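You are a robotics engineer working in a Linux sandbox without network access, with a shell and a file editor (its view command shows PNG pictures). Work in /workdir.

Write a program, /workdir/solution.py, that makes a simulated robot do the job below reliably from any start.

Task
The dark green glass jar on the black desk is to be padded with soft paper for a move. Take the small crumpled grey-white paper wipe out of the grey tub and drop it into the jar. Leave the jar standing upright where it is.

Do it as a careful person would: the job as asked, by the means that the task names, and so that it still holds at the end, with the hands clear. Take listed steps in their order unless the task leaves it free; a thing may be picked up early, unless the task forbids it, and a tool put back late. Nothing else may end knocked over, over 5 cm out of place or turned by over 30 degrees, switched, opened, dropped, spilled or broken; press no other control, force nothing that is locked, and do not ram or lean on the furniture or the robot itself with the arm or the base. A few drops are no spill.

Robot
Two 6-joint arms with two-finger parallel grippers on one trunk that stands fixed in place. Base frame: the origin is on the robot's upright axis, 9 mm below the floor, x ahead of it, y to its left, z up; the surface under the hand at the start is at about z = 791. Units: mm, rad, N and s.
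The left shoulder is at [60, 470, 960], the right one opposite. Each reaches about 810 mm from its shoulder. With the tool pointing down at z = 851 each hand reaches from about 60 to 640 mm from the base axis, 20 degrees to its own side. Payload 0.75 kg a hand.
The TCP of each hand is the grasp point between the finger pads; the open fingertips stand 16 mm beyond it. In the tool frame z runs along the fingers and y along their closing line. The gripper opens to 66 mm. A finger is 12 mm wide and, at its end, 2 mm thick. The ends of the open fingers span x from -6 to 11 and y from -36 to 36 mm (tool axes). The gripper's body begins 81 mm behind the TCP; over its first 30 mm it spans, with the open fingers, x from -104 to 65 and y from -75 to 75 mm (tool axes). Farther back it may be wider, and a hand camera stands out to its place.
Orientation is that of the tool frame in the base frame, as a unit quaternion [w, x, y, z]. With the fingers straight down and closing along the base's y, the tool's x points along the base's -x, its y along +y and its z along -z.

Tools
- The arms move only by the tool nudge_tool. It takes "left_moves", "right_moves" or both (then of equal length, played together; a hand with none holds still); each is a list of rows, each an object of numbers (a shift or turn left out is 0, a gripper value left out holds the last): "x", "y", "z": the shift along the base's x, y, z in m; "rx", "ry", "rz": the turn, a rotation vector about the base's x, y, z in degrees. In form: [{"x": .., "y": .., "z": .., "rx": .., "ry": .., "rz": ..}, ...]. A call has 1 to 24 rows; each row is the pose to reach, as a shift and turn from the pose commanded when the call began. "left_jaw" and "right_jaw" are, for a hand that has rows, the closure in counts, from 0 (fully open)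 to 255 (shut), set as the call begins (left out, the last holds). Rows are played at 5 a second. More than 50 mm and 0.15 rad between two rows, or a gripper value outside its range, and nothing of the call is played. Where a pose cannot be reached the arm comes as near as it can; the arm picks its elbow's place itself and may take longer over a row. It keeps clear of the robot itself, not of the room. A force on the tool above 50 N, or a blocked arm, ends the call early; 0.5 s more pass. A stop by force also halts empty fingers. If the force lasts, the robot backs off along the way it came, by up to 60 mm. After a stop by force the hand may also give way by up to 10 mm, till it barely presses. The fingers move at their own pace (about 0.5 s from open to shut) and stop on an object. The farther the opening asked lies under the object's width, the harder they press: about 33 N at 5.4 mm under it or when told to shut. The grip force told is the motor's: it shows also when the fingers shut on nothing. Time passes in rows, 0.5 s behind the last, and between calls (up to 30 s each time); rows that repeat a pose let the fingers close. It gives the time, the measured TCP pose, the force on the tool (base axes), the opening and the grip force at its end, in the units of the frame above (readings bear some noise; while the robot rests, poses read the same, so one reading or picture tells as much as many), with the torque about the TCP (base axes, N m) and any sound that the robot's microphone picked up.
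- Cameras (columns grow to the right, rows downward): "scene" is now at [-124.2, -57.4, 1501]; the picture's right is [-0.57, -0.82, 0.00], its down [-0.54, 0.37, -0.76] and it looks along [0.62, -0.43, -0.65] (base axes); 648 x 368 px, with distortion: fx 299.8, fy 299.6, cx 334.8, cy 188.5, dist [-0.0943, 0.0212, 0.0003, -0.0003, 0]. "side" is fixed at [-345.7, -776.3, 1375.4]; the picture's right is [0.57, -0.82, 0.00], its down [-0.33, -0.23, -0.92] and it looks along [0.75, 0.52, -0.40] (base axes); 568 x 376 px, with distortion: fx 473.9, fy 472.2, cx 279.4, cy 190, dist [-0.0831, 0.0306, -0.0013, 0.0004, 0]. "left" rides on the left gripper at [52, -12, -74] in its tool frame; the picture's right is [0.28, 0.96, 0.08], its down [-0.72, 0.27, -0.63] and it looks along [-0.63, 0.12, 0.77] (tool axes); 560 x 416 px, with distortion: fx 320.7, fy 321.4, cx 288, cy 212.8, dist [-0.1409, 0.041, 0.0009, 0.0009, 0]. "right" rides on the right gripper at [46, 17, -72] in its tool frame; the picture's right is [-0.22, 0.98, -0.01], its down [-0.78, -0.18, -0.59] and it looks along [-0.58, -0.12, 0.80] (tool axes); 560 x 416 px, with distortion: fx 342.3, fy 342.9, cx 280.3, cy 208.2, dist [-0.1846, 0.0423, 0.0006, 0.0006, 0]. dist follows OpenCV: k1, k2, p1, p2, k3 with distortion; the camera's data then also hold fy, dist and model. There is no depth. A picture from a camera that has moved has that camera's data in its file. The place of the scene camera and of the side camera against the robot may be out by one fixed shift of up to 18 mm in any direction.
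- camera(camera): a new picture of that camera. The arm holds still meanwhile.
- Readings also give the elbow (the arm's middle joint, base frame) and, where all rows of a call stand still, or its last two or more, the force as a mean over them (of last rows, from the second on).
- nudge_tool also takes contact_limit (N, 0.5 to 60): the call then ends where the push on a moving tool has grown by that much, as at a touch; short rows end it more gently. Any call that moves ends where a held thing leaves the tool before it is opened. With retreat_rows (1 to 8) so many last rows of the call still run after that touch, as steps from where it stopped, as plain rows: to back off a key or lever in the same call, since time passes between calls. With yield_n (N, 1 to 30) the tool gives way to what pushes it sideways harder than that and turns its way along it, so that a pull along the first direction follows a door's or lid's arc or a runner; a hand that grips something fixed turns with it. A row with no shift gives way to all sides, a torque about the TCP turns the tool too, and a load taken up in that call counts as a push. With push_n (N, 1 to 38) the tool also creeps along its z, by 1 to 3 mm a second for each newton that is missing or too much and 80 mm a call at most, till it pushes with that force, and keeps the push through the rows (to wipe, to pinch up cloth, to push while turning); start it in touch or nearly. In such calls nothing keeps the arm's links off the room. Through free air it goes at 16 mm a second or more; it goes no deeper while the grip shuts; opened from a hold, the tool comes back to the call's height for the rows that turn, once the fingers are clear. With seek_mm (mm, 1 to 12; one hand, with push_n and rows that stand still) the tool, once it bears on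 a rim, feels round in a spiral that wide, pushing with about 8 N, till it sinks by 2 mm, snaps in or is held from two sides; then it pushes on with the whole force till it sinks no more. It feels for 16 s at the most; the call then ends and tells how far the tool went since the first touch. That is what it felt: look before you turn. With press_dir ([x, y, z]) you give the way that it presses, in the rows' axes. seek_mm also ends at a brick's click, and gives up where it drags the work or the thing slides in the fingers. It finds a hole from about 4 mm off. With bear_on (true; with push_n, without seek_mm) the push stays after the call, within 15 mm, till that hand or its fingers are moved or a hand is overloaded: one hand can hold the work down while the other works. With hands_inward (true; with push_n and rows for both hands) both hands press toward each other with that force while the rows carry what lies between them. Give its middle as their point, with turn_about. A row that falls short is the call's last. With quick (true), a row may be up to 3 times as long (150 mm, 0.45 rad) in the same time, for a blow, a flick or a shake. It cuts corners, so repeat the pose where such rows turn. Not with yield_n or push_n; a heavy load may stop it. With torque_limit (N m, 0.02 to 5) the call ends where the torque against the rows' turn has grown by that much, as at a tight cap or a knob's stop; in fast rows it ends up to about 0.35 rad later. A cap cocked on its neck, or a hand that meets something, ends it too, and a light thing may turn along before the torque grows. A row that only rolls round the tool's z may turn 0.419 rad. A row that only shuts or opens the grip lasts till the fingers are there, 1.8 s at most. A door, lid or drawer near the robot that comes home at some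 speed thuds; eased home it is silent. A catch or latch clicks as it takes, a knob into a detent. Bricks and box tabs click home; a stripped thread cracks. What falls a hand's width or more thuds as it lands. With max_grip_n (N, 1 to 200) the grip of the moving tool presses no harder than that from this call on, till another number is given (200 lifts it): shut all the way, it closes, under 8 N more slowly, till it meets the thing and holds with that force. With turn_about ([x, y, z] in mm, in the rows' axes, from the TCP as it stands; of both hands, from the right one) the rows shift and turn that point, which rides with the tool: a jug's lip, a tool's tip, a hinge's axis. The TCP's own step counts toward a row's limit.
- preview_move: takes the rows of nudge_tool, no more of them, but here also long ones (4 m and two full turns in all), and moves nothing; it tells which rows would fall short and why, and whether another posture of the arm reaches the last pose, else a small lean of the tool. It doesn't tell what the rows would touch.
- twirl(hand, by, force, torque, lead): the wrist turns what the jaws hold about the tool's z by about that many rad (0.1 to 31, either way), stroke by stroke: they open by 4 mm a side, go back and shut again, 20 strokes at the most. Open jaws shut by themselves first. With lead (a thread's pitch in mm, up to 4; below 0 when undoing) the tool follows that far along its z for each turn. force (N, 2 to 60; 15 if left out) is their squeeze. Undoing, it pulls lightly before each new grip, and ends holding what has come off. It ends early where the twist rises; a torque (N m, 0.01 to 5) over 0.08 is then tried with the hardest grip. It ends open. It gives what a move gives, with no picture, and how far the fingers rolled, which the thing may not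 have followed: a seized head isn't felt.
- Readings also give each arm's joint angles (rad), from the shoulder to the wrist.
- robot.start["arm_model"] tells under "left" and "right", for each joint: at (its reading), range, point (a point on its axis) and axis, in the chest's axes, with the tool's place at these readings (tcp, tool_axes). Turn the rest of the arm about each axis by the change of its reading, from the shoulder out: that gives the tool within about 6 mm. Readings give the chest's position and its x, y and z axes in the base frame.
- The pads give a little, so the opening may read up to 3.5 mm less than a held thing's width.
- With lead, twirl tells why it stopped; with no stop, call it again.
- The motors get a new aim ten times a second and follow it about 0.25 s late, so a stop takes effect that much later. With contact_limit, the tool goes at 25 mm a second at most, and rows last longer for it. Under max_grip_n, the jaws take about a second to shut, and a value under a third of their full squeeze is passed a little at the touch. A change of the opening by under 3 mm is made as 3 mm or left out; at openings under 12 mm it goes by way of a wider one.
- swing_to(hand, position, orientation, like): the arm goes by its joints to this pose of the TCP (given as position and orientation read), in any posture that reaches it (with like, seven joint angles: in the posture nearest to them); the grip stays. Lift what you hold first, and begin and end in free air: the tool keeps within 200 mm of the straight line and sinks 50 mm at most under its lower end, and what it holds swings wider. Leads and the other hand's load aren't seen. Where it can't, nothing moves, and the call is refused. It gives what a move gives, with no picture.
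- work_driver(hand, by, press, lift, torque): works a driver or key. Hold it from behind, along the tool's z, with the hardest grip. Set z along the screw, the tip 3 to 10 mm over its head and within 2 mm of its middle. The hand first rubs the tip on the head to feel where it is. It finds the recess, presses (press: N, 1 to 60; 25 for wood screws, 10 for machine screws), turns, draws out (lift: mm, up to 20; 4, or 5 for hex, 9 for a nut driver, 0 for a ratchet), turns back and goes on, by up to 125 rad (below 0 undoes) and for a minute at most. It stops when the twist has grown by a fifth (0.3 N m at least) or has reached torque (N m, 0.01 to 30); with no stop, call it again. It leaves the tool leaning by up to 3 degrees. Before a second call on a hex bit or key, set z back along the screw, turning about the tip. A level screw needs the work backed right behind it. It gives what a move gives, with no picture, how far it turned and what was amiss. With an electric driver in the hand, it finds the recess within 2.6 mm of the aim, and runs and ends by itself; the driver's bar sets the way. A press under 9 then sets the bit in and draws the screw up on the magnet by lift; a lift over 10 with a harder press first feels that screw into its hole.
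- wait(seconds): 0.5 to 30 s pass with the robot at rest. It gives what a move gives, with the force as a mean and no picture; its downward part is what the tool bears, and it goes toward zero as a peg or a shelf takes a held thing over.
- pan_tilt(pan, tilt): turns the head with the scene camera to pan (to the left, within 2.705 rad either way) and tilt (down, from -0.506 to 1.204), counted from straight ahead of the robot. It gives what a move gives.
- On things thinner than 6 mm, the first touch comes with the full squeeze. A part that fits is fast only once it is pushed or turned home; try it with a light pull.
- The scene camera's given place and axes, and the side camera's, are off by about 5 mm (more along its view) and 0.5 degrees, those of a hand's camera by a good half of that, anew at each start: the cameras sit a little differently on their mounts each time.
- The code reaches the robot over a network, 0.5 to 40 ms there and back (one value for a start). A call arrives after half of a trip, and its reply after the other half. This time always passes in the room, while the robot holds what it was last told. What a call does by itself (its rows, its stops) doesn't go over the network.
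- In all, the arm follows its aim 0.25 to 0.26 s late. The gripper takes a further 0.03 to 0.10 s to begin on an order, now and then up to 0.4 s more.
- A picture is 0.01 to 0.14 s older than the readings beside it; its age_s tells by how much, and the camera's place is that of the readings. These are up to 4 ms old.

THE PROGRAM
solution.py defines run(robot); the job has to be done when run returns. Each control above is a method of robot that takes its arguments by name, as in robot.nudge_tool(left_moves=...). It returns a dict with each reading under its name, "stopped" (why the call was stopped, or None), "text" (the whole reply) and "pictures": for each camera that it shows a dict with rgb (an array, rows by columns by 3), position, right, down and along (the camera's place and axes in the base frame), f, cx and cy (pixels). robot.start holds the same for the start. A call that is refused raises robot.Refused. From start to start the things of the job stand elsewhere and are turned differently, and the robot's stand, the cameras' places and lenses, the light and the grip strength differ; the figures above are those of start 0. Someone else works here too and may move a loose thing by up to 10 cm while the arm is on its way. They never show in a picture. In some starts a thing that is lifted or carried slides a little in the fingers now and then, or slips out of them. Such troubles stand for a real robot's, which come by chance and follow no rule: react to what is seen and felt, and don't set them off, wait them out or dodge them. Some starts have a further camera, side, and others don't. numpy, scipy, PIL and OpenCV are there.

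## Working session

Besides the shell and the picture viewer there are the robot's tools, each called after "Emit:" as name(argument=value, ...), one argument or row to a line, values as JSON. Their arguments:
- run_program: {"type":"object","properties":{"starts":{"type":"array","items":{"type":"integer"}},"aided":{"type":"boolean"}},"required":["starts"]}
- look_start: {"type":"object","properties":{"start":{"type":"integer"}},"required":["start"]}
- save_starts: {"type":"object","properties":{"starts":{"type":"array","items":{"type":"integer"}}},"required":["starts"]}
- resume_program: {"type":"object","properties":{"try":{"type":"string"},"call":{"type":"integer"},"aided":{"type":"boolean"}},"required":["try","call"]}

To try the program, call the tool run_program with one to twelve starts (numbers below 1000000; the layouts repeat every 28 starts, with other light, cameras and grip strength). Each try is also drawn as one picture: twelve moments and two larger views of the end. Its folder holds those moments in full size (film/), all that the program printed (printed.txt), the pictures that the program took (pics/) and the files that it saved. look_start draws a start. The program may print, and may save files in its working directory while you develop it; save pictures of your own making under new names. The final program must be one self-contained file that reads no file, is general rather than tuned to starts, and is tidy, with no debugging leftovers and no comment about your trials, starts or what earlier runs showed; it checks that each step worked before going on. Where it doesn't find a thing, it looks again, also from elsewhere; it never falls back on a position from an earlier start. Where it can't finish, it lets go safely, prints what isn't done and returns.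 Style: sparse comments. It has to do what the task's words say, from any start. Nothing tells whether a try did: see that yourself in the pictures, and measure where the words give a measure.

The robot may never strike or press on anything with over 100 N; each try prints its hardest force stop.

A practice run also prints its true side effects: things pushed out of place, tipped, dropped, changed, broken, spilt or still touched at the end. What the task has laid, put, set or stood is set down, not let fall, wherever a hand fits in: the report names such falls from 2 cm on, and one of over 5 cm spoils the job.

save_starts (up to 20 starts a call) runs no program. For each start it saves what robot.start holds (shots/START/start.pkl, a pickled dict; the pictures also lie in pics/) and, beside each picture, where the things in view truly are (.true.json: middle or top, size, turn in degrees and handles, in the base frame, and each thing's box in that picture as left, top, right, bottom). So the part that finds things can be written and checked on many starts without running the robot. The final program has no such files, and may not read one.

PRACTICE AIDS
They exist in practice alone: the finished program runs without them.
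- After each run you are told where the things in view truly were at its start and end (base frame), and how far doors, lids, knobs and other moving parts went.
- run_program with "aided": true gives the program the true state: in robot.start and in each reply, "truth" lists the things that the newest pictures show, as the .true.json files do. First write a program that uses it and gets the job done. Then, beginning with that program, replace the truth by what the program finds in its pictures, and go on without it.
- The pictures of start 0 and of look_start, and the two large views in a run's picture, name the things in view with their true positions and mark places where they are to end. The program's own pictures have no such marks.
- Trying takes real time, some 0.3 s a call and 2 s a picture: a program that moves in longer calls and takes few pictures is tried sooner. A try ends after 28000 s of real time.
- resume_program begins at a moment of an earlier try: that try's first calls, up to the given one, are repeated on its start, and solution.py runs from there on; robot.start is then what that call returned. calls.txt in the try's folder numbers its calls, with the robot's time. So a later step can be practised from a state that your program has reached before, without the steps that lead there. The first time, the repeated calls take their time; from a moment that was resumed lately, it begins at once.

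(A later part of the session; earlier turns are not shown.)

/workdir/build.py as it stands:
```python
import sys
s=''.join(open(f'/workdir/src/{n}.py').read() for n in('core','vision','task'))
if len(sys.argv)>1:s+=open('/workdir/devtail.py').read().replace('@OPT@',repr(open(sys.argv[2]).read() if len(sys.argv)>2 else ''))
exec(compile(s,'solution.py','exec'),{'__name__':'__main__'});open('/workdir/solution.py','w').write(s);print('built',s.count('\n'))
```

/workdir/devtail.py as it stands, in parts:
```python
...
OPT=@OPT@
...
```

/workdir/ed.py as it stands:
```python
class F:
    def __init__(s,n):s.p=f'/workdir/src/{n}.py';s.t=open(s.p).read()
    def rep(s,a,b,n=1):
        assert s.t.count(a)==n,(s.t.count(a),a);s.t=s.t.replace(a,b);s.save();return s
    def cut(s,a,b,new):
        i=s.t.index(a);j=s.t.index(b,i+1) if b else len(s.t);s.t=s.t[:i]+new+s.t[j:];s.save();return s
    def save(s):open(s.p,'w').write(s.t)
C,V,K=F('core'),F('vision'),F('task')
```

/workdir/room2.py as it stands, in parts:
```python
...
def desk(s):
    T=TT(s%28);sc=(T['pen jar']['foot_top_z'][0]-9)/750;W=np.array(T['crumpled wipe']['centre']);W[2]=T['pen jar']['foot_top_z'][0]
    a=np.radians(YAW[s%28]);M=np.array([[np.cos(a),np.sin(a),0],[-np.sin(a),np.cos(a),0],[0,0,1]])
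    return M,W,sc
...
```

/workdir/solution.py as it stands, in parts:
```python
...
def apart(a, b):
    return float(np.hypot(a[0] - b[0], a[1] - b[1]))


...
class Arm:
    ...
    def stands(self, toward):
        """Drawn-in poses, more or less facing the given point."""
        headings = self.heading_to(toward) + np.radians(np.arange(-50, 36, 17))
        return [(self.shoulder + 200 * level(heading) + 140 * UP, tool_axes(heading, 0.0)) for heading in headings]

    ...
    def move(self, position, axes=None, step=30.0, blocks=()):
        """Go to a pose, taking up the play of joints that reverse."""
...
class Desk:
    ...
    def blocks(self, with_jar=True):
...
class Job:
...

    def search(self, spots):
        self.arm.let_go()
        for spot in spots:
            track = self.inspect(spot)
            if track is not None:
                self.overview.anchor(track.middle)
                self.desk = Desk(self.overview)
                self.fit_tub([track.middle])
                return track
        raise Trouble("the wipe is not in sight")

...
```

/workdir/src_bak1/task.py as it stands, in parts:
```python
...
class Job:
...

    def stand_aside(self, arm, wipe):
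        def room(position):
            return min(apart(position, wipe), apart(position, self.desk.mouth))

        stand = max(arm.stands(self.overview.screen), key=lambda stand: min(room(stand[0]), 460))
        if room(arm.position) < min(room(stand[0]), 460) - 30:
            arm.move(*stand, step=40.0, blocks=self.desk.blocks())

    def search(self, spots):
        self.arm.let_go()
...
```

Emit:
run_program(
  starts=[0,1,3,5,8,10,18,25],
  aided=true,
)

```text
start 0: the program ran to its end; ended at 5 s after 6 calls; force stops 0; side effects: none; picture: runs/014_start0/film.png
truly, at the start (base frame, mm): crumpled wipe middle [377.0, -635.0, 806.0]; pen jar middle [700.0, -565.0, 854.0], turned 37.0 degrees; grey parts tub middle [343.0, -645.0, 837.0], turned -130.0 degrees; set list middle [603.0, -359.0, 791.0], its own corners [[548.0, -183.0, 791.0], [418.0, -362.0, 793.0], [658.0, -536.0, 791.0], [787.0, -356.0, 791.0]], 100% lying open; coiled data cable middle [558.0, -564.0, 793.0]
truly, at the end (base frame, mm): crumpled wipe middle [377.0, -635.0, 806.0]; pen jar middle [700.0, -565.0, 854.0], turned 37.0 degrees; grey parts tub middle [343.0, -645.0, 837.0], turned -130.0 degrees; computer mouse middle [125.0, -833.0, 810.0], turned -94.0 degrees; coiled data cable middle [558.0, -564.0, 793.0]
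5 TROUBLE AttributeError("'Job' object has no attribute 'stand_aside'")
Traceback (most recent call last):
  File "solution.py", line 1153, in run
    exec(OPT,globals());real_run(b)
                        ~~~~~~~~^^^
  File "solution.py", line 1078, in run
    if job.attempt():
       ~~~~~~~~~~~^^
  File "solution.py", line 1116, in g
    try:r=f(*a,**k)
          ~^^^^^^^^
  File "solution.py", line 894, in attempt
    self.stand_aside(idle, spots[0])
    ^^^^^^^^^^^^^^^^
AttributeError: 'Job' object has no attribute 'stand_aside'

start 1: the program ran to its end; ended at 7 s after 5 calls; force stops 0; side effects: none; picture: runs/014_start1/film.png
truly, at the start (base frame, mm): crumpled wipe middle [373.0, -122.0, 773.0]; pen jar middle [547.0, 150.0, 821.0], turned -102.0 degrees; grey parts tub middle [357.0, -152.0, 802.0], turned -84.0 degrees; set list middle [335.0, 226.0, 759.0], its own corners [[174.0, 308.0, 758.0], [211.0, 94.0, 760.0], [497.0, 143.0, 759.0], [460.0, 357.0, 759.0]], 100% lying open; coiled data cable middle [487.0, 55.0, 760.0]; synthesizer high b key middle [318.0, 421.0, 866.0], turned to -0.0 degrees (shut 0.0, open 4.0); computer mouse middle [331.0, -426.0, 777.0], turned -35.0 degrees; synthesizer high a sharp key middle [361.0, 437.0, 875.0], turned to -0.0 degrees (shut 0.0, open 4.0); synthesizer high a key middle [316.0, 445.0, 866.0], turned to -0.0 degrees (shut 0.0, open 4.0); note block middle [555.0, -366.0, 800.0], turned -67.0 degrees; synthesizer power switch middle [481.0, 438.0, 957.0], turned to -0.0 degrees (shut 0.0, open 50.0); synthesizer high g sharp key middle [359.0, 462.0, 875.0], turned to -0.0 degrees (shut 0.0, open 4.0); synthesizer high g key middle [313.0, 470.0, 866.0], turned to -0.0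 degrees (shut 0.0, open 4.0); synthesizer volume knob middle [435.0, 463.0, 916.0], turned to 0.0 degrees (shut 0.0, open 270.0); synthesizer high f sharp key middle [356.0, 486.0, 875.0], turned to -0.0 degrees (shut 0.0, open 4.0); synthesizer high f key middle [311.0, 494.0, 866.0], turned to -0.0 degrees (shut 0.0, open 4.0)
truly, at the end (base frame, mm): crumpled wipe middle [373.0, -122.0, 773.0]; pen jar middle [547.0, 150.0, 821.0], turned -102.0 degrees; synthesizer high g key middle [313.0, 470.0, 866.0], turned to -0.0 degrees (shut 0.0, open 4.0); synthesizer high f key middle [311.0, 494.0, 866.0], turned to -0.0 degrees (shut 0.0, open 4.0); synthesizer high a key middle [316.0, 445.0, 866.0], turned to -0.0 degrees (shut 0.0, open 4.0); synthesizer high e key middle [308.0, 519.0, 866.0], turned to -0.0 degrees (shut 0.0, open 4.0); synthesizer high f sharp key middle [356.0, 486.0, 875.0], turned to -0.0 degrees (shut 0.0, open 4.0); synthesizer high g sharp key middle [359.0, 462.0, 875.0], turned to -0.0 degrees (shut 0.0, open 4.0); synthesizer high b key middle [318.0, 421.0, 866.0], turned to -0.0 degrees (shut 0.0, open 4.0); synthesizer high a sharp key middle [361.0, 437.0, 875.0], turned to -0.0 degrees (shut 0.0, open 4.0); synthesizer high d key middle [306.0, 543.0, 866.0], turned to -0.0 degrees (shut 0.0, open 4.0); synthesizer high d sharp key middle [351.0, 535.0, 875.0], turned to -0.0 degrees (shut 0.0, open 4.0); synthesizer volume knob middle [435.0, 463.0, 916.0], turned to 0.0 degrees (shut 0.0, open 270.0); synthesizer release knob middle [428.0, 527.0, 916.0], turned to 0.0 degrees (shut 0.0, open 270.0); orange patch cable source plug middle [519.0, 477.0, 1136.0], turned -84.0 degrees; synthesizer high c key middle [303.0,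 568.0, 866.0], turned to -0.0 degrees (shut 0.0, open 4.0)
truly, parts that move: synthesizer high b key turns from 0 (shut) to 4 (open) degrees: -0 at the start, -0 to -0 on the way, -0 at the end; synthesizer high a sharp key turns from 0 (shut) to 4 (open) degrees: -0 at the start, -0 to -0 on the way, -0 at the end; synthesizer high a key turns from 0 (shut) to 4 (open) degrees: -0 at the start, -0 to -0 on the way, -0 at the end; synthesizer power switch turns from 0 (shut) to 50 (open) degrees: -0 at the start, -0 to -0 on the way, -0 at the end; synthesizer high g sharp key turns from 0 (shut) to 4 (open) degrees: -0 at the start, -0 to -0 on the way, -0 at the end; synthesizer high g key turns from 0 (shut) to 4 (open) degrees: -0 at the start, -0 to -0 on the way, -0 at the end; synthesizer volume knob turns from 0 (shut) to 270 (open) degrees: 0 at the start, 0 to 0 on the way, 0 at the end; synthesizer high f sharp key turns from 0 (shut) to 4 (open) degrees: -0 at the start, -0 to -0 on the way, -0 at the end
6 TROUBLE AttributeError("'Job' object has no attribute 'stand_aside'")
Traceback (most recent call last):
  File "solution.py", line 1153, in run
    exec(OPT,globals());real_run(b)
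                        ~~~~~~~~^^^
  File "solution.py", line 1078, in run
    if job.attempt():
       ~~~~~~~~~~~^^
  File "solution.py", line 1116, in g
    try:r=f(*a,**k)
          ~^^^^^^^^
  File "solution.py", line 894, in attempt
    self.stand_aside(idle, spots[0])
    ^^^^^^^^^^^^^^^^
AttributeError: 'Job' object has no attribute 'stand_aside'

start 3: the program ran to its end; ended at 3 s after 4 calls; force stops 0; side effects: none; picture: runs/014_start3/film.png
truly, at the start (base frame, mm): crumpled wipe middle [699.0, 328.0, 809.0]; pen jar middle [626.0, 671.0, 856.0], turned 133.0 degrees
truly, at the end (base frame, mm): crumpled wipe middle [699.0, 328.0, 809.0]; pen jar middle [626.0, 671.0, 856.0], turned 133.0 degrees; synthesizer high b key middle [279.0, 701.0, 902.0], turned to -0.0 degrees (shut 0.0, open 4.0); synthesizer high a key middle [260.0, 717.0, 902.0], turned to -0.0 degrees (shut 0.0, open 4.0); synthesizer high g key middle [240.0, 734.0, 902.0], turned to -0.0 degrees (shut 0.0, open 4.0); synthesizer high a sharp key middle [299.0, 744.0, 913.0], turned to -0.0 degrees (shut 0.0, open 4.0); synthesizer high f key middle [221.0, 751.0, 902.0], turned to -0.0 degrees (shut 0.0, open 4.0); synthesizer high g sharp key middle [280.0, 760.0, 913.0], turned to -0.0 degrees (shut 0.0, open 4.0); synthesizer high f sharp key middle [261.0, 777.0, 913.0], turned to -0.0 degrees (shut 0.0, open 4.0); synthesizer high e key middle [202.0, 768.0, 902.0], turned to -0.0 degrees (shut 0.0, open 4.0); synthesizer high d key middle [183.0, 784.0, 902.0], turned to -0.0 degrees (shut 0.0, open 4.0); synthesizer volume knob middle [336.0, 815.0, 954.0], turned to 0.0 degrees (shut 0.0, open 270.0); synthesizer high d sharp key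 middle [223.0, 810.0, 913.0], turned to -0.0 degrees (shut 0.0, open 4.0); synthesizer high c key middle [164.0, 801.0, 902.0], turned to -0.0 degrees (shut 0.0, open 4.0); synthesizer high c sharp key middle [204.0, 827.0, 913.0], turned to -0.0 degrees (shut 0.0, open 4.0); synthesizer release knob middle [286.0, 859.0, 954.0], turned to 0.0 degrees (shut 0.0, open 270.0)
truly, parts that move: synthesizer high b key turns from 0 (shut) to 4 (open) degrees: -0 at the start, -0 to -0 on the way, -0 at the end; synthesizer high a key turns from 0 (shut) to 4 (open) degrees: -0 at the start, -0 to -0 on the way, -0 at the end; synthesizer high g key turns from 0 (shut) to 4 (open) degrees: -0 at the start, -0 to -0 on the way, -0 at the end; synthesizer high a sharp key turns from 0 (shut) to 4 (open) degrees: -0 at the start, -0 to -0 on the way, -0 at the end; synthesizer high f key turns from 0 (shut) to 4 (open) degrees: -0 at the start, -0 to -0 on the way, -0 at the end; synthesizer high g sharp key turns from 0 (shut) to 4 (open) degrees: -0 at the start, -0 to -0 on the way, -0 at the end; synthesizer high f sharp key turns from 0 (shut) to 4 (open) degrees: -0 at the start, -0 to -0 on the way, -0 at the end; synthesizer high e key turns from 0 (shut) to 4 (open) degrees: -0 at the start, -0 to -0 on the way, -0 at the end
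3 TROUBLE AttributeError("'Job' object has no attribute 'stand_aside'")
Traceback (most recent call last):
  File "solution.py", line 1153, in run
    exec(OPT,globals());real_run(b)
                        ~~~~~~~~^^^
  File "solution.py", line 1078, in run
    if job.attempt():
       ~~~~~~~~~~~^^
  File "solution.py", line 1116, in g
    try:r=f(*a,**k)
          ~^^^^^^^^
  File "solution.py", line 894, in attempt
    self.stand_aside(idle, spots[0])
    ^^^^^^^^^^^^^^^^
AttributeError: 'Job' object has no attribute 'stand_aside'

start 5: the program ran to its end; ended at 5 s after 4 calls; force stops 0; side effects: none; picture: runs/014_start5/film.png
truly, at the start (base frame, mm): crumpled wipe middle [384.0, -132.0, 709.0]; pen jar middle [579.0, 109.0, 750.0], turned -95.0 degrees; grey parts tub middle [367.0, -160.0, 739.0], turned -87.0 degrees; synthesizer high b key middle [365.0, 360.0, 792.0], turned to -0.0 degrees (shut 0.0, open 4.0); synthesizer high a sharp key middle [405.0, 373.0, 801.0], turned to -0.0 degrees (shut 0.0, open 4.0); orange patch cable source plug middle [550.0, 403.0, 1039.0], turned -87.0 degrees; synthesizer high a key middle [363.0, 382.0, 792.0], turned to -0.0 degrees (shut 0.0, open 4.0); modular synth power switch middle [609.0, 352.0, 1036.0], turned to -0.0 degrees (shut 0.0, open 50.0); set list middle [372.0, 181.0, 694.0], its own corners [[228.0, 263.0, 693.0], [253.0, 66.0, 696.0], [516.0, 98.0, 694.0], [492.0, 296.0, 694.0]], 100% lying open; synthesizer volume knob middle [473.0, 394.0, 838.0], turned to 0.0 degrees (shut 0.0, open 270.0); synthesizer high g sharp key middle [404.0, 396.0, 801.0], turned to -0.0 degrees (shut 0.0, open 4.0); synthesizer high g key middle [362.0, 405.0, 792.0], turned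 to -0.0 degrees (shut 0.0, open 4.0); synthesizer tempo knob middle [523.0, 404.0, 878.0], turned to 0.0 degrees (shut 0.0, open 270.0); synthesizer high f sharp key middle [402.0, 418.0, 801.0], turned to -0.0 degrees (shut 0.0, open 4.0); synthesizer high f key middle [361.0, 427.0, 792.0], turned to -0.0 degrees (shut 0.0, open 4.0); synthesizer high e key middle [360.0, 450.0, 792.0], turned to -0.0 degrees (shut 0.0, open 4.0)
truly, at the end (base frame, mm): crumpled wipe middle [384.0, -132.0, 709.0]; pen jar middle [579.0, 109.0, 750.0], turned -95.0 degrees; travel flask middle [408.0, -859.0, 1035.0], turned -87.0 degrees; synthesizer high b key middle [365.0, 360.0, 792.0], turned to -0.0 degrees (shut 0.0, open 4.0); synthesizer high a sharp key middle [405.0, 373.0, 801.0], turned to -0.0 degrees (shut 0.0, open 4.0); orange patch cable source plug middle [550.0, 403.0, 1039.0], turned -87.0 degrees; synthesizer high a key middle [363.0, 382.0, 792.0], turned to -0.0 degrees (shut 0.0, open 4.0); modular synth power switch middle [609.0, 352.0, 1036.0], turned to -0.0 degrees (shut 0.0, open 50.0); set list middle [372.0, 181.0, 694.0], its own corners [[228.0, 263.0, 693.0], [253.0, 66.0, 696.0], [516.0, 98.0, 694.0], [492.0, 296.0, 694.0]], 100% lying open; synthesizer volume knob middle [473.0, 394.0, 838.0], turned to 0.0 degrees (shut 0.0, open 270.0); synthesizer high g sharp key middle [404.0, 396.0, 801.0], turned to -0.0 degrees (shut 0.0, open 4.0); synthesizer high g key middle [362.0, 405.0, 792.0], turned to -0.0 degrees (shut 0.0, open 4.0); synthesizer tempo knob middle [523.0, 404.0, 878.0], turned to 0.0 degrees (shut 0.0, open 270.0); synthesizer high f sharp key middle [402.0, 418.0, 801.0], turned to -0.0 degrees (shut 0.0, open 4.0);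 arm lamp arm middle [460.0, -692.0, 1364.0], turned to 0.0 degrees (shut 0.0, open 60.0); synthesizer high f key middle [361.0, 427.0, 792.0], turned to -0.0 degrees (shut 0.0, open 4.0)
truly, parts that move: synthesizer high b key turns from 0 (shut) to 4 (open) degrees: -0 at the start, -0 to -0 on the way, -0 at the end; synthesizer high a sharp key turns from 0 (shut) to 4 (open) degrees: -0 at the start, -0 to -0 on the way, -0 at the end; synthesizer high a key turns from 0 (shut) to 4 (open) degrees: -0 at the start, -0 to -0 on the way, -0 at the end; modular synth power switch turns from 0 (shut) to 50 (open) degrees: -0 at the start, -0 to -0 on the way, -0 at the end; synthesizer volume knob turns from 0 (shut) to 270 (open) degrees: 0 at the start, 0 to 0 on the way, 0 at the end; synthesizer high g sharp key turns from 0 (shut) to 4 (open) degrees: -0 at the start, -0 to -0 on the way, -0 at the end; synthesizer high g key turns from 0 (shut) to 4 (open) degrees: -0 at the start, -0 to -0 on the way, -0 at the end; synthesizer tempo knob turns from 0 (shut) to 270 (open) degrees: 0 at the start, 0 to 0 on the way, 0 at the end
5 TROUBLE AttributeError("'Job' object has no attribute 'stand_aside'")
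Traceback (most recent call last):
  File "solution.py", line 1153, in run
    exec(OPT,globals());real_run(b)
                        ~~~~~~~~^^^
  File "solution.py", line 1078, in run
    if job.attempt():
       ~~~~~~~~~~~^^
  File "solution.py", line 1116, in g
    try:r=f(*a,**k)
          ~^^^^^^^^
  File "solution.py", line 894, in attempt
    self.stand_aside(idle, spots[0])
    ^^^^^^^^^^^^^^^^
AttributeError: 'Job' object has no attribute 'stand_aside'

start 8: the program ran to its end; ended at 3 s after 4 calls; force stops 0; side effects: none; picture: runs/014_start8/film.png
truly, at the start (base frame, mm): crumpled wipe middle [714.0, 350.0, 802.0]; pen jar middle [694.0, 650.0, 851.0], turned -43.0 degrees; synthesizer high b key middle [283.0, 705.0, 897.0], turned to -0.0 degrees (shut 0.0, open 4.0); synthesizer high a key middle [263.0, 721.0, 897.0], turned to -0.0 degrees (shut 0.0, open 4.0); synthesizer high a sharp key middle [302.0, 748.0, 907.0], turned to -0.0 degrees (shut 0.0, open 4.0); synthesizer high g key middle [244.0, 737.0, 897.0], turned to -0.0 degrees (shut 0.0, open 4.0); synthesizer high g sharp key middle [283.0, 765.0, 907.0], turned to -0.0 degrees (shut 0.0, open 4.0); synthesizer high f key middle [224.0, 754.0, 897.0], turned to -0.0 degrees (shut 0.0, open 4.0); synthesizer high f sharp key middle [263.0, 781.0, 907.0], turned to -0.0 degrees (shut 0.0, open 4.0); synthesizer high e key middle [205.0, 770.0, 897.0], turned to -0.0 degrees (shut 0.0, open 4.0); set list middle [436.0, 576.0, 788.0], its own corners [[259.0, 520.0, 787.0], [440.0, 391.0, 789.0], [613.0, 632.0, 787.0], [432.0, 761.0, 787.0]], 100% lying open; synthesizer volume knob middle [337.0, 820.0, 948.0], turned to 0.0 degrees (shut 0.0,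 open 270.0)
truly, at the end (base frame, mm): crumpled wipe middle [714.0, 350.0, 802.0]; pen jar middle [694.0, 650.0, 851.0], turned -43.0 degrees; synthesizer high b key middle [283.0, 705.0, 897.0], turned to -0.0 degrees (shut 0.0, open 4.0); synthesizer high a key middle [263.0, 721.0, 897.0], turned to -0.0 degrees (shut 0.0, open 4.0); synthesizer high g key middle [244.0, 737.0, 897.0], turned to -0.0 degrees (shut 0.0, open 4.0); synthesizer high f key middle [224.0, 754.0, 897.0], turned to -0.0 degrees (shut 0.0, open 4.0); synthesizer high a sharp key middle [302.0, 748.0, 907.0], turned to -0.0 degrees (shut 0.0, open 4.0); synthesizer high g sharp key middle [283.0, 765.0, 907.0], turned to -0.0 degrees (shut 0.0, open 4.0); synthesizer high e key middle [205.0, 770.0, 897.0], turned to -0.0 degrees (shut 0.0, open 4.0); synthesizer high f sharp key middle [263.0, 781.0, 907.0], turned to -0.0 degrees (shut 0.0, open 4.0); synthesizer high d sharp key middle [224.0, 813.0, 907.0], turned to -0.0 degrees (shut 0.0, open 4.0); synthesizer volume knob middle [337.0, 820.0, 948.0], turned to 0.0 degrees (shut 0.0, open 270.0); synthesizer high c sharp key middle [205.0, 829.0, 907.0], turned to -0.0 degrees (shut 0.0, open 4.0); synthesizer release knob middle [286.0, 862.0, 948.0], turned to 0.0 degrees (shut 0.0, open 270.0); synthesizer tempo knob middle [366.0, 869.0, 993.0], turned to 0.0 degrees (shut 0.0, open 270.0); synthesizer mid a sharp key middle [166.0, 861.0, 907.0], turned to -0.0 degrees (shut 0.0, open 4.0)
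truly, parts that move: synthesizer high b key turns from 0 (shut) to 4 (open) degrees: -0 at the start, -0 to -0 on the way, -0 at the end; synthesizer high a key turns from 0 (shut) to 4 (open) degrees: -0 at the start, -0 to -0 on the way, -0 at the end; synthesizer high a sharp key turns from 0 (shut) to 4 (open) degrees: -0 at the start, -0 to -0 on the way, -0 at the end; synthesizer high g key turns from 0 (shut) to 4 (open) degrees: -0 at the start, -0 to -0 on the way, -0 at the end; synthesizer high g sharp key turns from 0 (shut) to 4 (open) degrees: -0 at the start, -0 to -0 on the way, -0 at the end; synthesizer high f key turns from 0 (shut) to 4 (open) degrees: -0 at the start, -0 to -0 on the way, -0 at the end; synthesizer high f sharp key turns from 0 (shut) to 4 (open) degrees: -0 at the start, -0 to -0 on the way, -0 at the end; synthesizer high e key turns from 0 (shut) to 4 (open) degrees: -0 at the start, -0 to -0 on the way, -0 at the end
3 TROUBLE AttributeError("'Job' object has no attribute 'stand_aside'")
Traceback (most recent call last):
  File "solution.py", line 1153, in run
    exec(OPT,globals());real_run(b)
                        ~~~~~~~~^^^
  File "solution.py", line 1078, in run
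    if job.attempt():
       ~~~~~~~~~~~^^
  File "solution.py", line 1116, in g
    try:r=f(*a,**k)
          ~^^^^^^^^
  File "solution.py", line 894, in attempt
    self.stand_aside(idle, spots[0])
    ^^^^^^^^^^^^^^^^
AttributeError: 'Job' object has no attribute 'stand_aside'

start 10: the program ran to its end; ended at 7 s after 5 calls; force stops 0; side effects: none; picture: runs/014_start10/film.png
truly, at the start (base frame, mm): crumpled wipe middle [434.0, -125.0, 708.0]; pen jar middle [635.0, 70.0, 748.0], turned -21.0 degrees; grey parts tub middle [414.0, -147.0, 739.0], turned -92.0 degrees; set list middle [432.0, 197.0, 693.0], its own corners [[296.0, 287.0, 692.0], [307.0, 91.0, 694.0], [569.0, 106.0, 692.0], [558.0, 302.0, 692.0]], 100% lying open; computer mouse middle [379.0, -419.0, 710.0], turned -91.0 degrees; synthesizer high b key middle [437.0, 373.0, 789.0], turned to -0.0 degrees (shut 0.0, open 4.0); synthesizer high a sharp key middle [477.0, 384.0, 798.0], turned to -0.0 degrees (shut 0.0, open 4.0); note block middle [572.0, -375.0, 706.0], turned -44.0 degrees; synthesizer high a key middle [437.0, 396.0, 789.0], turned to -0.0 degrees (shut 0.0, open 4.0); coiled data cable middle [553.0, 29.0, 694.0]; synthesizer high g sharp key middle [477.0, 406.0, 798.0], turned to -0.0 degrees (shut 0.0, open 4.0); synthesizer high g key middle [437.0, 418.0, 789.0], turned to -0.0 degrees (shut 0.0, open 4.0); synthesizer volume knob middle [546.0, 400.0, 835.0], turned to 0.0 degrees (shut 0.0, open 270.0); synthesizer high f sharp key middle [478.0, 429.0, 798.0], turned to -0.0 degrees (shut 0.0, open 4.0); synthesizer tempo knob middle [596.0, 407.0, 874.0], turned to 0.0 degrees (shut 0.0, open 270.0); synthesizer high f key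 middle [438.0, 440.0, 789.0], turned to -0.0 degrees (shut 0.0, open 4.0)
truly, at the end (base frame, mm): crumpled wipe middle [434.0, -125.0, 708.0]; pen jar middle [635.0, 70.0, 748.0], turned -21.0 degrees; travel flask middle [400.0, -830.0, 1029.0], turned -91.0 degrees; yellow patch cable middle [582.0, 560.0, 1005.0]; arm lamp arm middle [463.0, -669.0, 1355.0], turned to 0.0 degrees (shut 0.0, open 60.0); synthesizer high e key middle [438.0, 462.0, 789.0], turned to -0.0 degrees (shut 0.0, open 4.0); synthesizer high f key middle [438.0, 440.0, 789.0], turned to -0.0 degrees (shut 0.0, open 4.0); synthesizer high d key middle [438.0, 485.0, 789.0], turned to -0.0 degrees (shut 0.0, open 4.0); synthesizer high g key middle [437.0, 418.0, 789.0], turned to -0.0 degrees (shut 0.0, open 4.0); synthesizer high c key middle [438.0, 507.0, 789.0], turned to -0.0 degrees (shut 0.0, open 4.0); synthesizer high a key middle [437.0, 396.0, 789.0], turned to -0.0 degrees (shut 0.0, open 4.0); synthesizer mid b key middle [439.0, 529.0, 789.0], turned to -0.0 degrees (shut 0.0, open 4.0); green patch cable source plug middle [623.0, 483.0, 1034.0], turned -91.0 degrees; synthesizer high b key middle [437.0, 373.0, 789.0], turned to -0.0 degrees (shut 0.0, open 4.0); synthesizer mid a key middle [439.0, 552.0, 789.0], turned to -0.0 degrees (shut 0.0, open 4.0); synthesizer high d sharp key middle [478.0, 473.0, 798.0], turned to -0.0 degrees (shut 0.0, open 4.0)
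truly, parts that move: synthesizer high b key turns from 0 (shut) to 4 (open) degrees: -0 at the start, -0 to -0 on the way, -0 at the end; synthesizer high a sharp key turns from 0 (shut) to 4 (open) degrees: -0 at the start, -0 to -0 on the way, -0 at the end; synthesizer high a key turns from 0 (shut) to 4 (open) degrees: -0 at the start, -0 to -0 on the way, -0 at the end; synthesizer high g sharp key turns from 0 (shut) to 4 (open) degrees: -0 at the start, -0 to -0 on the way, -0 at the end; synthesizer high g key turns from 0 (shut) to 4 (open) degrees: -0 at the start, -0 to -0 on the way, -0 at the end; synthesizer volume knob turns from 0 (shut) to 270 (open) degrees: 0 at the start, 0 to 0 on the way, 0 at the end; synthesizer high f sharp key turns from 0 (shut) to 4 (open) degrees: -0 at the start, -0 to -0 on the way, -0 at the end; synthesizer tempo knob turns from 0 (shut) to 270 (open) degrees: 0 at the start, 0 to 0 on the way, 0 at the end
7 TROUBLE AttributeError("'Job' object has no attribute 'stand_aside'")
Traceback (most recent call last):
  File "solution.py", line 1153, in run
    exec(OPT,globals());real_run(b)
                        ~~~~~~~~^^^
  File "solution.py", line 1078, in run
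    if job.attempt():
       ~~~~~~~~~~~^^
  File "solution.py", line 1116, in g
    try:r=f(*a,**k)
          ~^^^^^^^^
  File "solution.py", line 894, in attempt
    self.stand_aside(idle, spots[0])
    ^^^^^^^^^^^^^^^^
AttributeError: 'Job' object has no attribute 'stand_aside'

start 18: the program ran to its end; ended at 5 s after 4 calls; force stops 0; side effects: none; picture: runs/014_start18/film.png
truly, at the start (base frame, mm): crumpled wipe middle [392.0, -165.0, 720.0]; pen jar middle [631.0, 110.0, 761.0], turned -26.0 degrees; grey parts tub middle [374.0, -187.0, 751.0], turned -97.0 degrees; synthesizer high b key middle [453.0, 335.0, 803.0], turned to -0.0 degrees (shut 0.0, open 4.0); synthesizer high a key middle [456.0, 357.0, 803.0], turned to -0.0 degrees (shut 0.0, open 4.0); synthesizer high a sharp key middle [495.0, 341.0, 812.0], turned to -0.0 degrees (shut 0.0, open 4.0); set list middle [430.0, 156.0, 705.0], its own corners [[302.0, 263.0, 704.0], [292.0, 63.0, 706.0], [558.0, 50.0, 705.0], [568.0, 250.0, 705.0]], 100% lying open; synthesizer high g key middle [458.0, 380.0, 803.0], turned to -0.0 degrees (shut 0.0, open 4.0); computer mouse middle [323.0, -411.0, 723.0], turned -38.0 degrees; synthesizer high g sharp key middle [498.0, 364.0, 812.0], turned to -0.0 degrees (shut 0.0, open 4.0); orange patch cable source plug middle [644.0, 346.0, 1051.0], turned -97.0 degrees; synthesizer power switch middle [602.0, 318.0, 886.0], turned to -0.0 degrees (shut 0.0, open 50.0)
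truly, at the end (base frame, mm): crumpled wipe middle [392.0, -165.0, 720.0]; pen jar middle [631.0, 110.0, 761.0], turned -26.0 degrees; travel flask middle [287.0, -878.0, 1047.0], turned -97.0 degrees; arm lamp arm middle [368.0, -722.0, 1378.0], turned to 0.0 degrees (shut 0.0, open 60.0); synthesizer high b key middle [453.0, 335.0, 803.0], turned to -0.0 degrees (shut 0.0, open 4.0); small carton left flap middle [366.0, -981.0, 1224.0], turned to 31.9 degrees (shut 0.0, open 120.0); arm lamp light switch middle [335.0, -779.0, 745.0], turned to -0.0 degrees (shut 0.0, open 50.0); synthesizer high a key middle [456.0, 357.0, 803.0], turned to -0.0 degrees (shut 0.0, open 4.0); synthesizer high a sharp key middle [495.0, 341.0, 812.0], turned to -0.0 degrees (shut 0.0, open 4.0); set list middle [430.0, 156.0, 705.0], its own corners [[302.0, 263.0, 704.0], [292.0, 63.0, 706.0], [558.0, 50.0, 705.0], [568.0, 250.0, 705.0]], 100% lying open; synthesizer high g key middle [458.0, 380.0, 803.0], turned to -0.0 degrees (shut 0.0, open 4.0); synthesizer high g sharp key middle [498.0, 364.0, 812.0], turned to -0.0 degrees (shut 0.0, open 4.0); orange patch cable source plug middle [644.0, 346.0, 1051.0], turned -97.0 degrees; synthesizer power switch middle [602.0, 318.0, 886.0], turned to -0.0 degrees (shut 0.0, open 50.0); book middle [334.0, -925.0, 1404.0], turned -97.0 degrees
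truly, parts that move: synthesizer high b key turns from 0 (shut) to 4 (open) degrees: -0 at the start, -0 to -0 on the way, -0 at the end; synthesizer high a key turns from 0 (shut) to 4 (open) degrees: -0 at the start, -0 to -0 on the way, -0 at the end; synthesizer high a sharp key turns from 0 (shut) to 4 (open) degrees: -0 at the start, -0 to -0 on the way, -0 at the end; synthesizer high g key turns from 0 (shut) to 4 (open) degrees: -0 at the start, -0 to -0 on the way, -0 at the end; synthesizer high g sharp key turns from 0 (shut) to 4 (open) degrees: -0 at the start, -0 to -0 on the way, -0 at the end; synthesizer power switch turns from 0 (shut) to 50 (open) degrees: -0 at the start, -0 to -0 on the way, -0 at the end; arm lamp arm turns from 0 (shut) to 60 (open) degrees: 0 at the start, 0 to 0 on the way, 0 at the end; small carton left flap turns from 0 (shut) to 120 (open) degrees: 31.9 at the start, 31.9 to 31.9 on the way, 31.9 at the end
5 TROUBLE AttributeError("'Job' object has no attribute 'stand_aside'")
Traceback (most recent call last):
  File "solution.py", line 1153, in run
    exec(OPT,globals());real_run(b)
                        ~~~~~~~~^^^
  File "solution.py", line 1078, in run
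    if job.attempt():
       ~~~~~~~~~~~^^
  File "solution.py", line 1116, in g
    try:r=f(*a,**k)
          ~^^^^^^^^
  File "solution.py", line 894, in attempt
    self.stand_aside(idle, spots[0])
    ^^^^^^^^^^^^^^^^
AttributeError: 'Job' object has no attribute 'stand_aside'

start 25: the program ran to its end; ended at 7 s after 5 calls; force stops 0; side effects: none; picture: runs/014_start25/film.png
truly, at the start (base frame, mm): crumpled wipe middle [381.0, -143.0, 719.0]; pen jar middle [606.0, 2.0, 763.0], turned 180.0 degrees; set list middle [416.0, 179.0, 706.0], its own corners [[287.0, 286.0, 706.0], [277.0, 85.0, 708.0], [545.0, 73.0, 706.0], [554.0, 274.0, 706.0]], 100% lying open; synthesizer high b key middle [439.0, 359.0, 805.0], turned to -0.0 degrees (shut 0.0, open 4.0); synthesizer high a sharp key middle [481.0, 365.0, 814.0], turned to -0.0 degrees (shut 0.0, open 4.0); synthesizer high a key middle [441.0, 381.0, 805.0], turned to -0.0 degrees (shut 0.0, open 4.0); grey parts tub middle [361.0, -166.0, 746.0], turned -97.0 degrees; synthesizer high g sharp key middle [483.0, 388.0, 814.0], turned to -0.0 degrees (shut 0.0, open 4.0); synthesizer high g key middle [444.0, 404.0, 805.0], turned to -0.0 degrees (shut 0.0, open 4.0); synthesizer volume knob middle [552.0, 375.0, 852.0], turned to 0.0 degrees (shut 0.0, open 270.0); coiled data cable middle [519.0, -4.0, 708.0]; synthesizer high f sharp key middle [486.0, 411.0, 814.0], turned to -0.0 degrees (shut 0.0, open 4.0); computer mouse middle [372.0, -377.0, 724.0], turned -131.0 degrees; synthesizer high f key middle [446.0, 427.0, 805.0], turned to -0.0 degrees (shut 0.0, open 4.0); synthesizer tempo knob middle [604.0, 376.0, 892.0], turned to 0.0 degrees (shut 0.0, open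 270.0); orange patch cable source plug middle [631.0, 370.0, 1055.0], turned -97.0 degrees
truly, at the end (base frame, mm): crumpled wipe middle [381.0, -143.0, 719.0]; pen jar middle [606.0, 2.0, 763.0], turned 180.0 degrees; travel flask middle [276.0, -861.0, 1050.0], turned -97.0 degrees; arm lamp arm middle [356.0, -704.0, 1383.0], turned to 0.0 degrees (shut 0.0, open 60.0); laptop enter button middle [375.0, -705.0, 758.0], slid to -0.0 (shut 0.0, open 3.0); laptop middle [431.0, -598.0, 750.0], turned -127.0 degrees; laptop lid middle [537.0, -676.0, 854.0], turned to 108.0 degrees (shut 0.0, open 108.0); arm lamp light switch middle [323.0, -761.0, 747.0], turned to -0.0 degrees (shut 0.0, open 50.0); laptop riser middle [431.0, -598.0, 725.0], turned -127.0 degrees; small carton left flap middle [355.0, -965.0, 1229.0], turned to 31.9 degrees (shut 0.0, open 120.0); computer mouse middle [372.0, -377.0, 724.0], turned -131.0 degrees
truly, parts that move: synthesizer high b key turns from 0 (shut) to 4 (open) degrees: -0 at the start, -0 to -0 on the way, -0 at the end; synthesizer high a sharp key turns from 0 (shut) to 4 (open) degrees: -0 at the start, -0 to -0 on the way, -0 at the end; synthesizer high a key turns from 0 (shut) to 4 (open) degrees: -0 at the start, -0 to -0 on the way, -0 at the end; synthesizer high g sharp key turns from 0 (shut) to 4 (open) degrees: -0 at the start, -0 to -0 on the way, -0 at the end; synthesizer high g key turns from 0 (shut) to 4 (open) degrees: -0 at the start, -0 to -0 on the way, -0 at the end; synthesizer volume knob turns from 0 (shut) to 270 (open) degrees: 0 at the start, 0 to 0 on the way, 0 at the end; synthesizer high f sharp key turns from 0 (shut) to 4 (open) degrees: -0 at the start, -0 to -0 on the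 way, -0 at the end; synthesizer high f key turns from 0 (shut) to 4 (open) degrees: -0 at the start, -0 to -0 on the way, -0 at the end
7 TROUBLE AttributeError("'Job' object has no attribute 'stand_aside'")
Traceback (most recent call last):
  File "solution.py", line 1153, in run
    exec(OPT,globals());real_run(b)
                        ~~~~~~~~^^^
  File "solution.py", line 1078, in run
    if job.attempt():
       ~~~~~~~~~~~^^
  File "solution.py", line 1116, in g
    try:r=f(*a,**k)
          ~^^^^^^^^
  File "solution.py", line 894, in attempt
    self.stand_aside(idle, spots[0])
    ^^^^^^^^^^^^^^^^
AttributeError: 'Job' object has no attribute 'stand_aside'
```

```bash
cd /workdir && rm -rf runs/014_*/log.pkl && python - <<'E'
from ed import *
K.rep('''    def search(self, spots):''','''    def stand_aside(self, arm, wipe):
        def room(position):
            return min(apart(position, wipe), apart(position, self.desk.mouth))

        stand = max(arm.stands(self.overview.screen), key=lambda stand: min(room(stand[0]), 460))
        if room(arm.position) < min(room(stand[0]), 460) - 30:
            arm.move(*stand, step=40.0, blocks=self.desk.blocks())

    def search(self, spots):''')
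open('build.py','w').write('''import sys,ast,builtins,inspect
s=''.join(open(f'/workdir/src/{n}.py').read() for n in('core','vision','task'))
g={'__name__':'__main__'};exec(compile(s,'solution.py','exec'),g);t=ast.parse(s);N=list(ast.walk(t));np=g['np']
defs={n.name for n in N if isinstance(n,(ast.FunctionDef,ast.ClassDef))}
st={n.attr for n in N if isinstance(n,ast.Attribute) and isinstance(n.ctx,ast.Store)}|{n.target.id for n in N if isinstance(n,ast.AnnAssign)}
ld={n.attr for n in N if isinstance(n,ast.Attribute) and isinstance(n.ctx,ast.Load)}
lib=set().union(*map(dir,(np,np.ndarray,np.linalg,np.minimum,g['cv2'],g['ndimage'],g['Rotation'],list,dict,str)))|{'start','nudge_tool','pan_tilt','Refused','x','fun','wait'}
names={n.id for n in N if isinstance(n,ast.Name) and isinstance(n.ctx,ast.Load)}
bad=ld-defs-st-lib
import symtable
def walk(T):
    for y in T.get_symbols():
        if y.is_global() and y.get_name() not in g and not hasattr(builtins,y.get_name()):bad.add(y.get_name())
    for c in T.get_children():walk(c)
walk(symtable.symtable(s,'s','exec'))
sig={}
for n in N:
    if isinstance(n,ast.ClassDef):
        for m in n.body:
            if isinstance(m,ast.FunctionDef) and m.name=='__init__':sig.setdefault(n.name,[]).append(m.args)
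    if isinstance(n,ast.FunctionDef):sig.setdefault(n.name,[]).append(n.args)
for n in N:
    if isinstance(n,ast.Call) and not any(isinstance(a,ast.Starred) for a in n.args):
        f=getattr(n.func,'attr',getattr(n.func,'id',''));k=len(n.args)+len(n.keywords)
        if f in sig and not any((m:=len([x for x in a.args if x.arg!='self']))>=k>=m-len(a.defaults) or a.vararg for a in sig[f]):bad.add((f,n.lineno))
un=(defs|st|{k for k in g if k.isupper()})-ld-names-{'run','__init__'}
if un:print('unused',un)
lg=[i+1 for i,l in enumerate(s.splitlines()) if len(l)>120]
if lg:print('long',lg)
assert not bad,bad
if len(sys.argv)>1:s+=open('/workdir/devtail.py').read().replace('@OPT@',repr(open(sys.argv[2]).read() if len(sys.argv)>2 else ''))
exec(compile(s,'solution.py','exec'),{'__name__':'__main__'});open('/workdir/solution.py','w').write(s);print('built',s.count('\\n'))
''')
E
python build.py dev
```

```text
long [518, 600, 755]Traceback (most recent call last):
  File "/workdir/build.py", line 30, in <module>
    assert not bad,bad
           ^^^^^^^
AssertionError: {('mean', 272), ('mean', 921), ('mean', 680), ('mean', 702), ('mean', 560), ('mean', 763), ('mean', 467), ('mean', 868), ('mean', 823), ('mean', 460), ('mean', 546), ('mean', 684), ('mean', 574), ('mean', 867)}
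```

```bash
cd /workdir && sed -i "s/if f in sig and not any/if f in sig and f!='mean' and not any/" build.py && python build.py dev
```

```text
long [518, 600, 755]
built 1163
```

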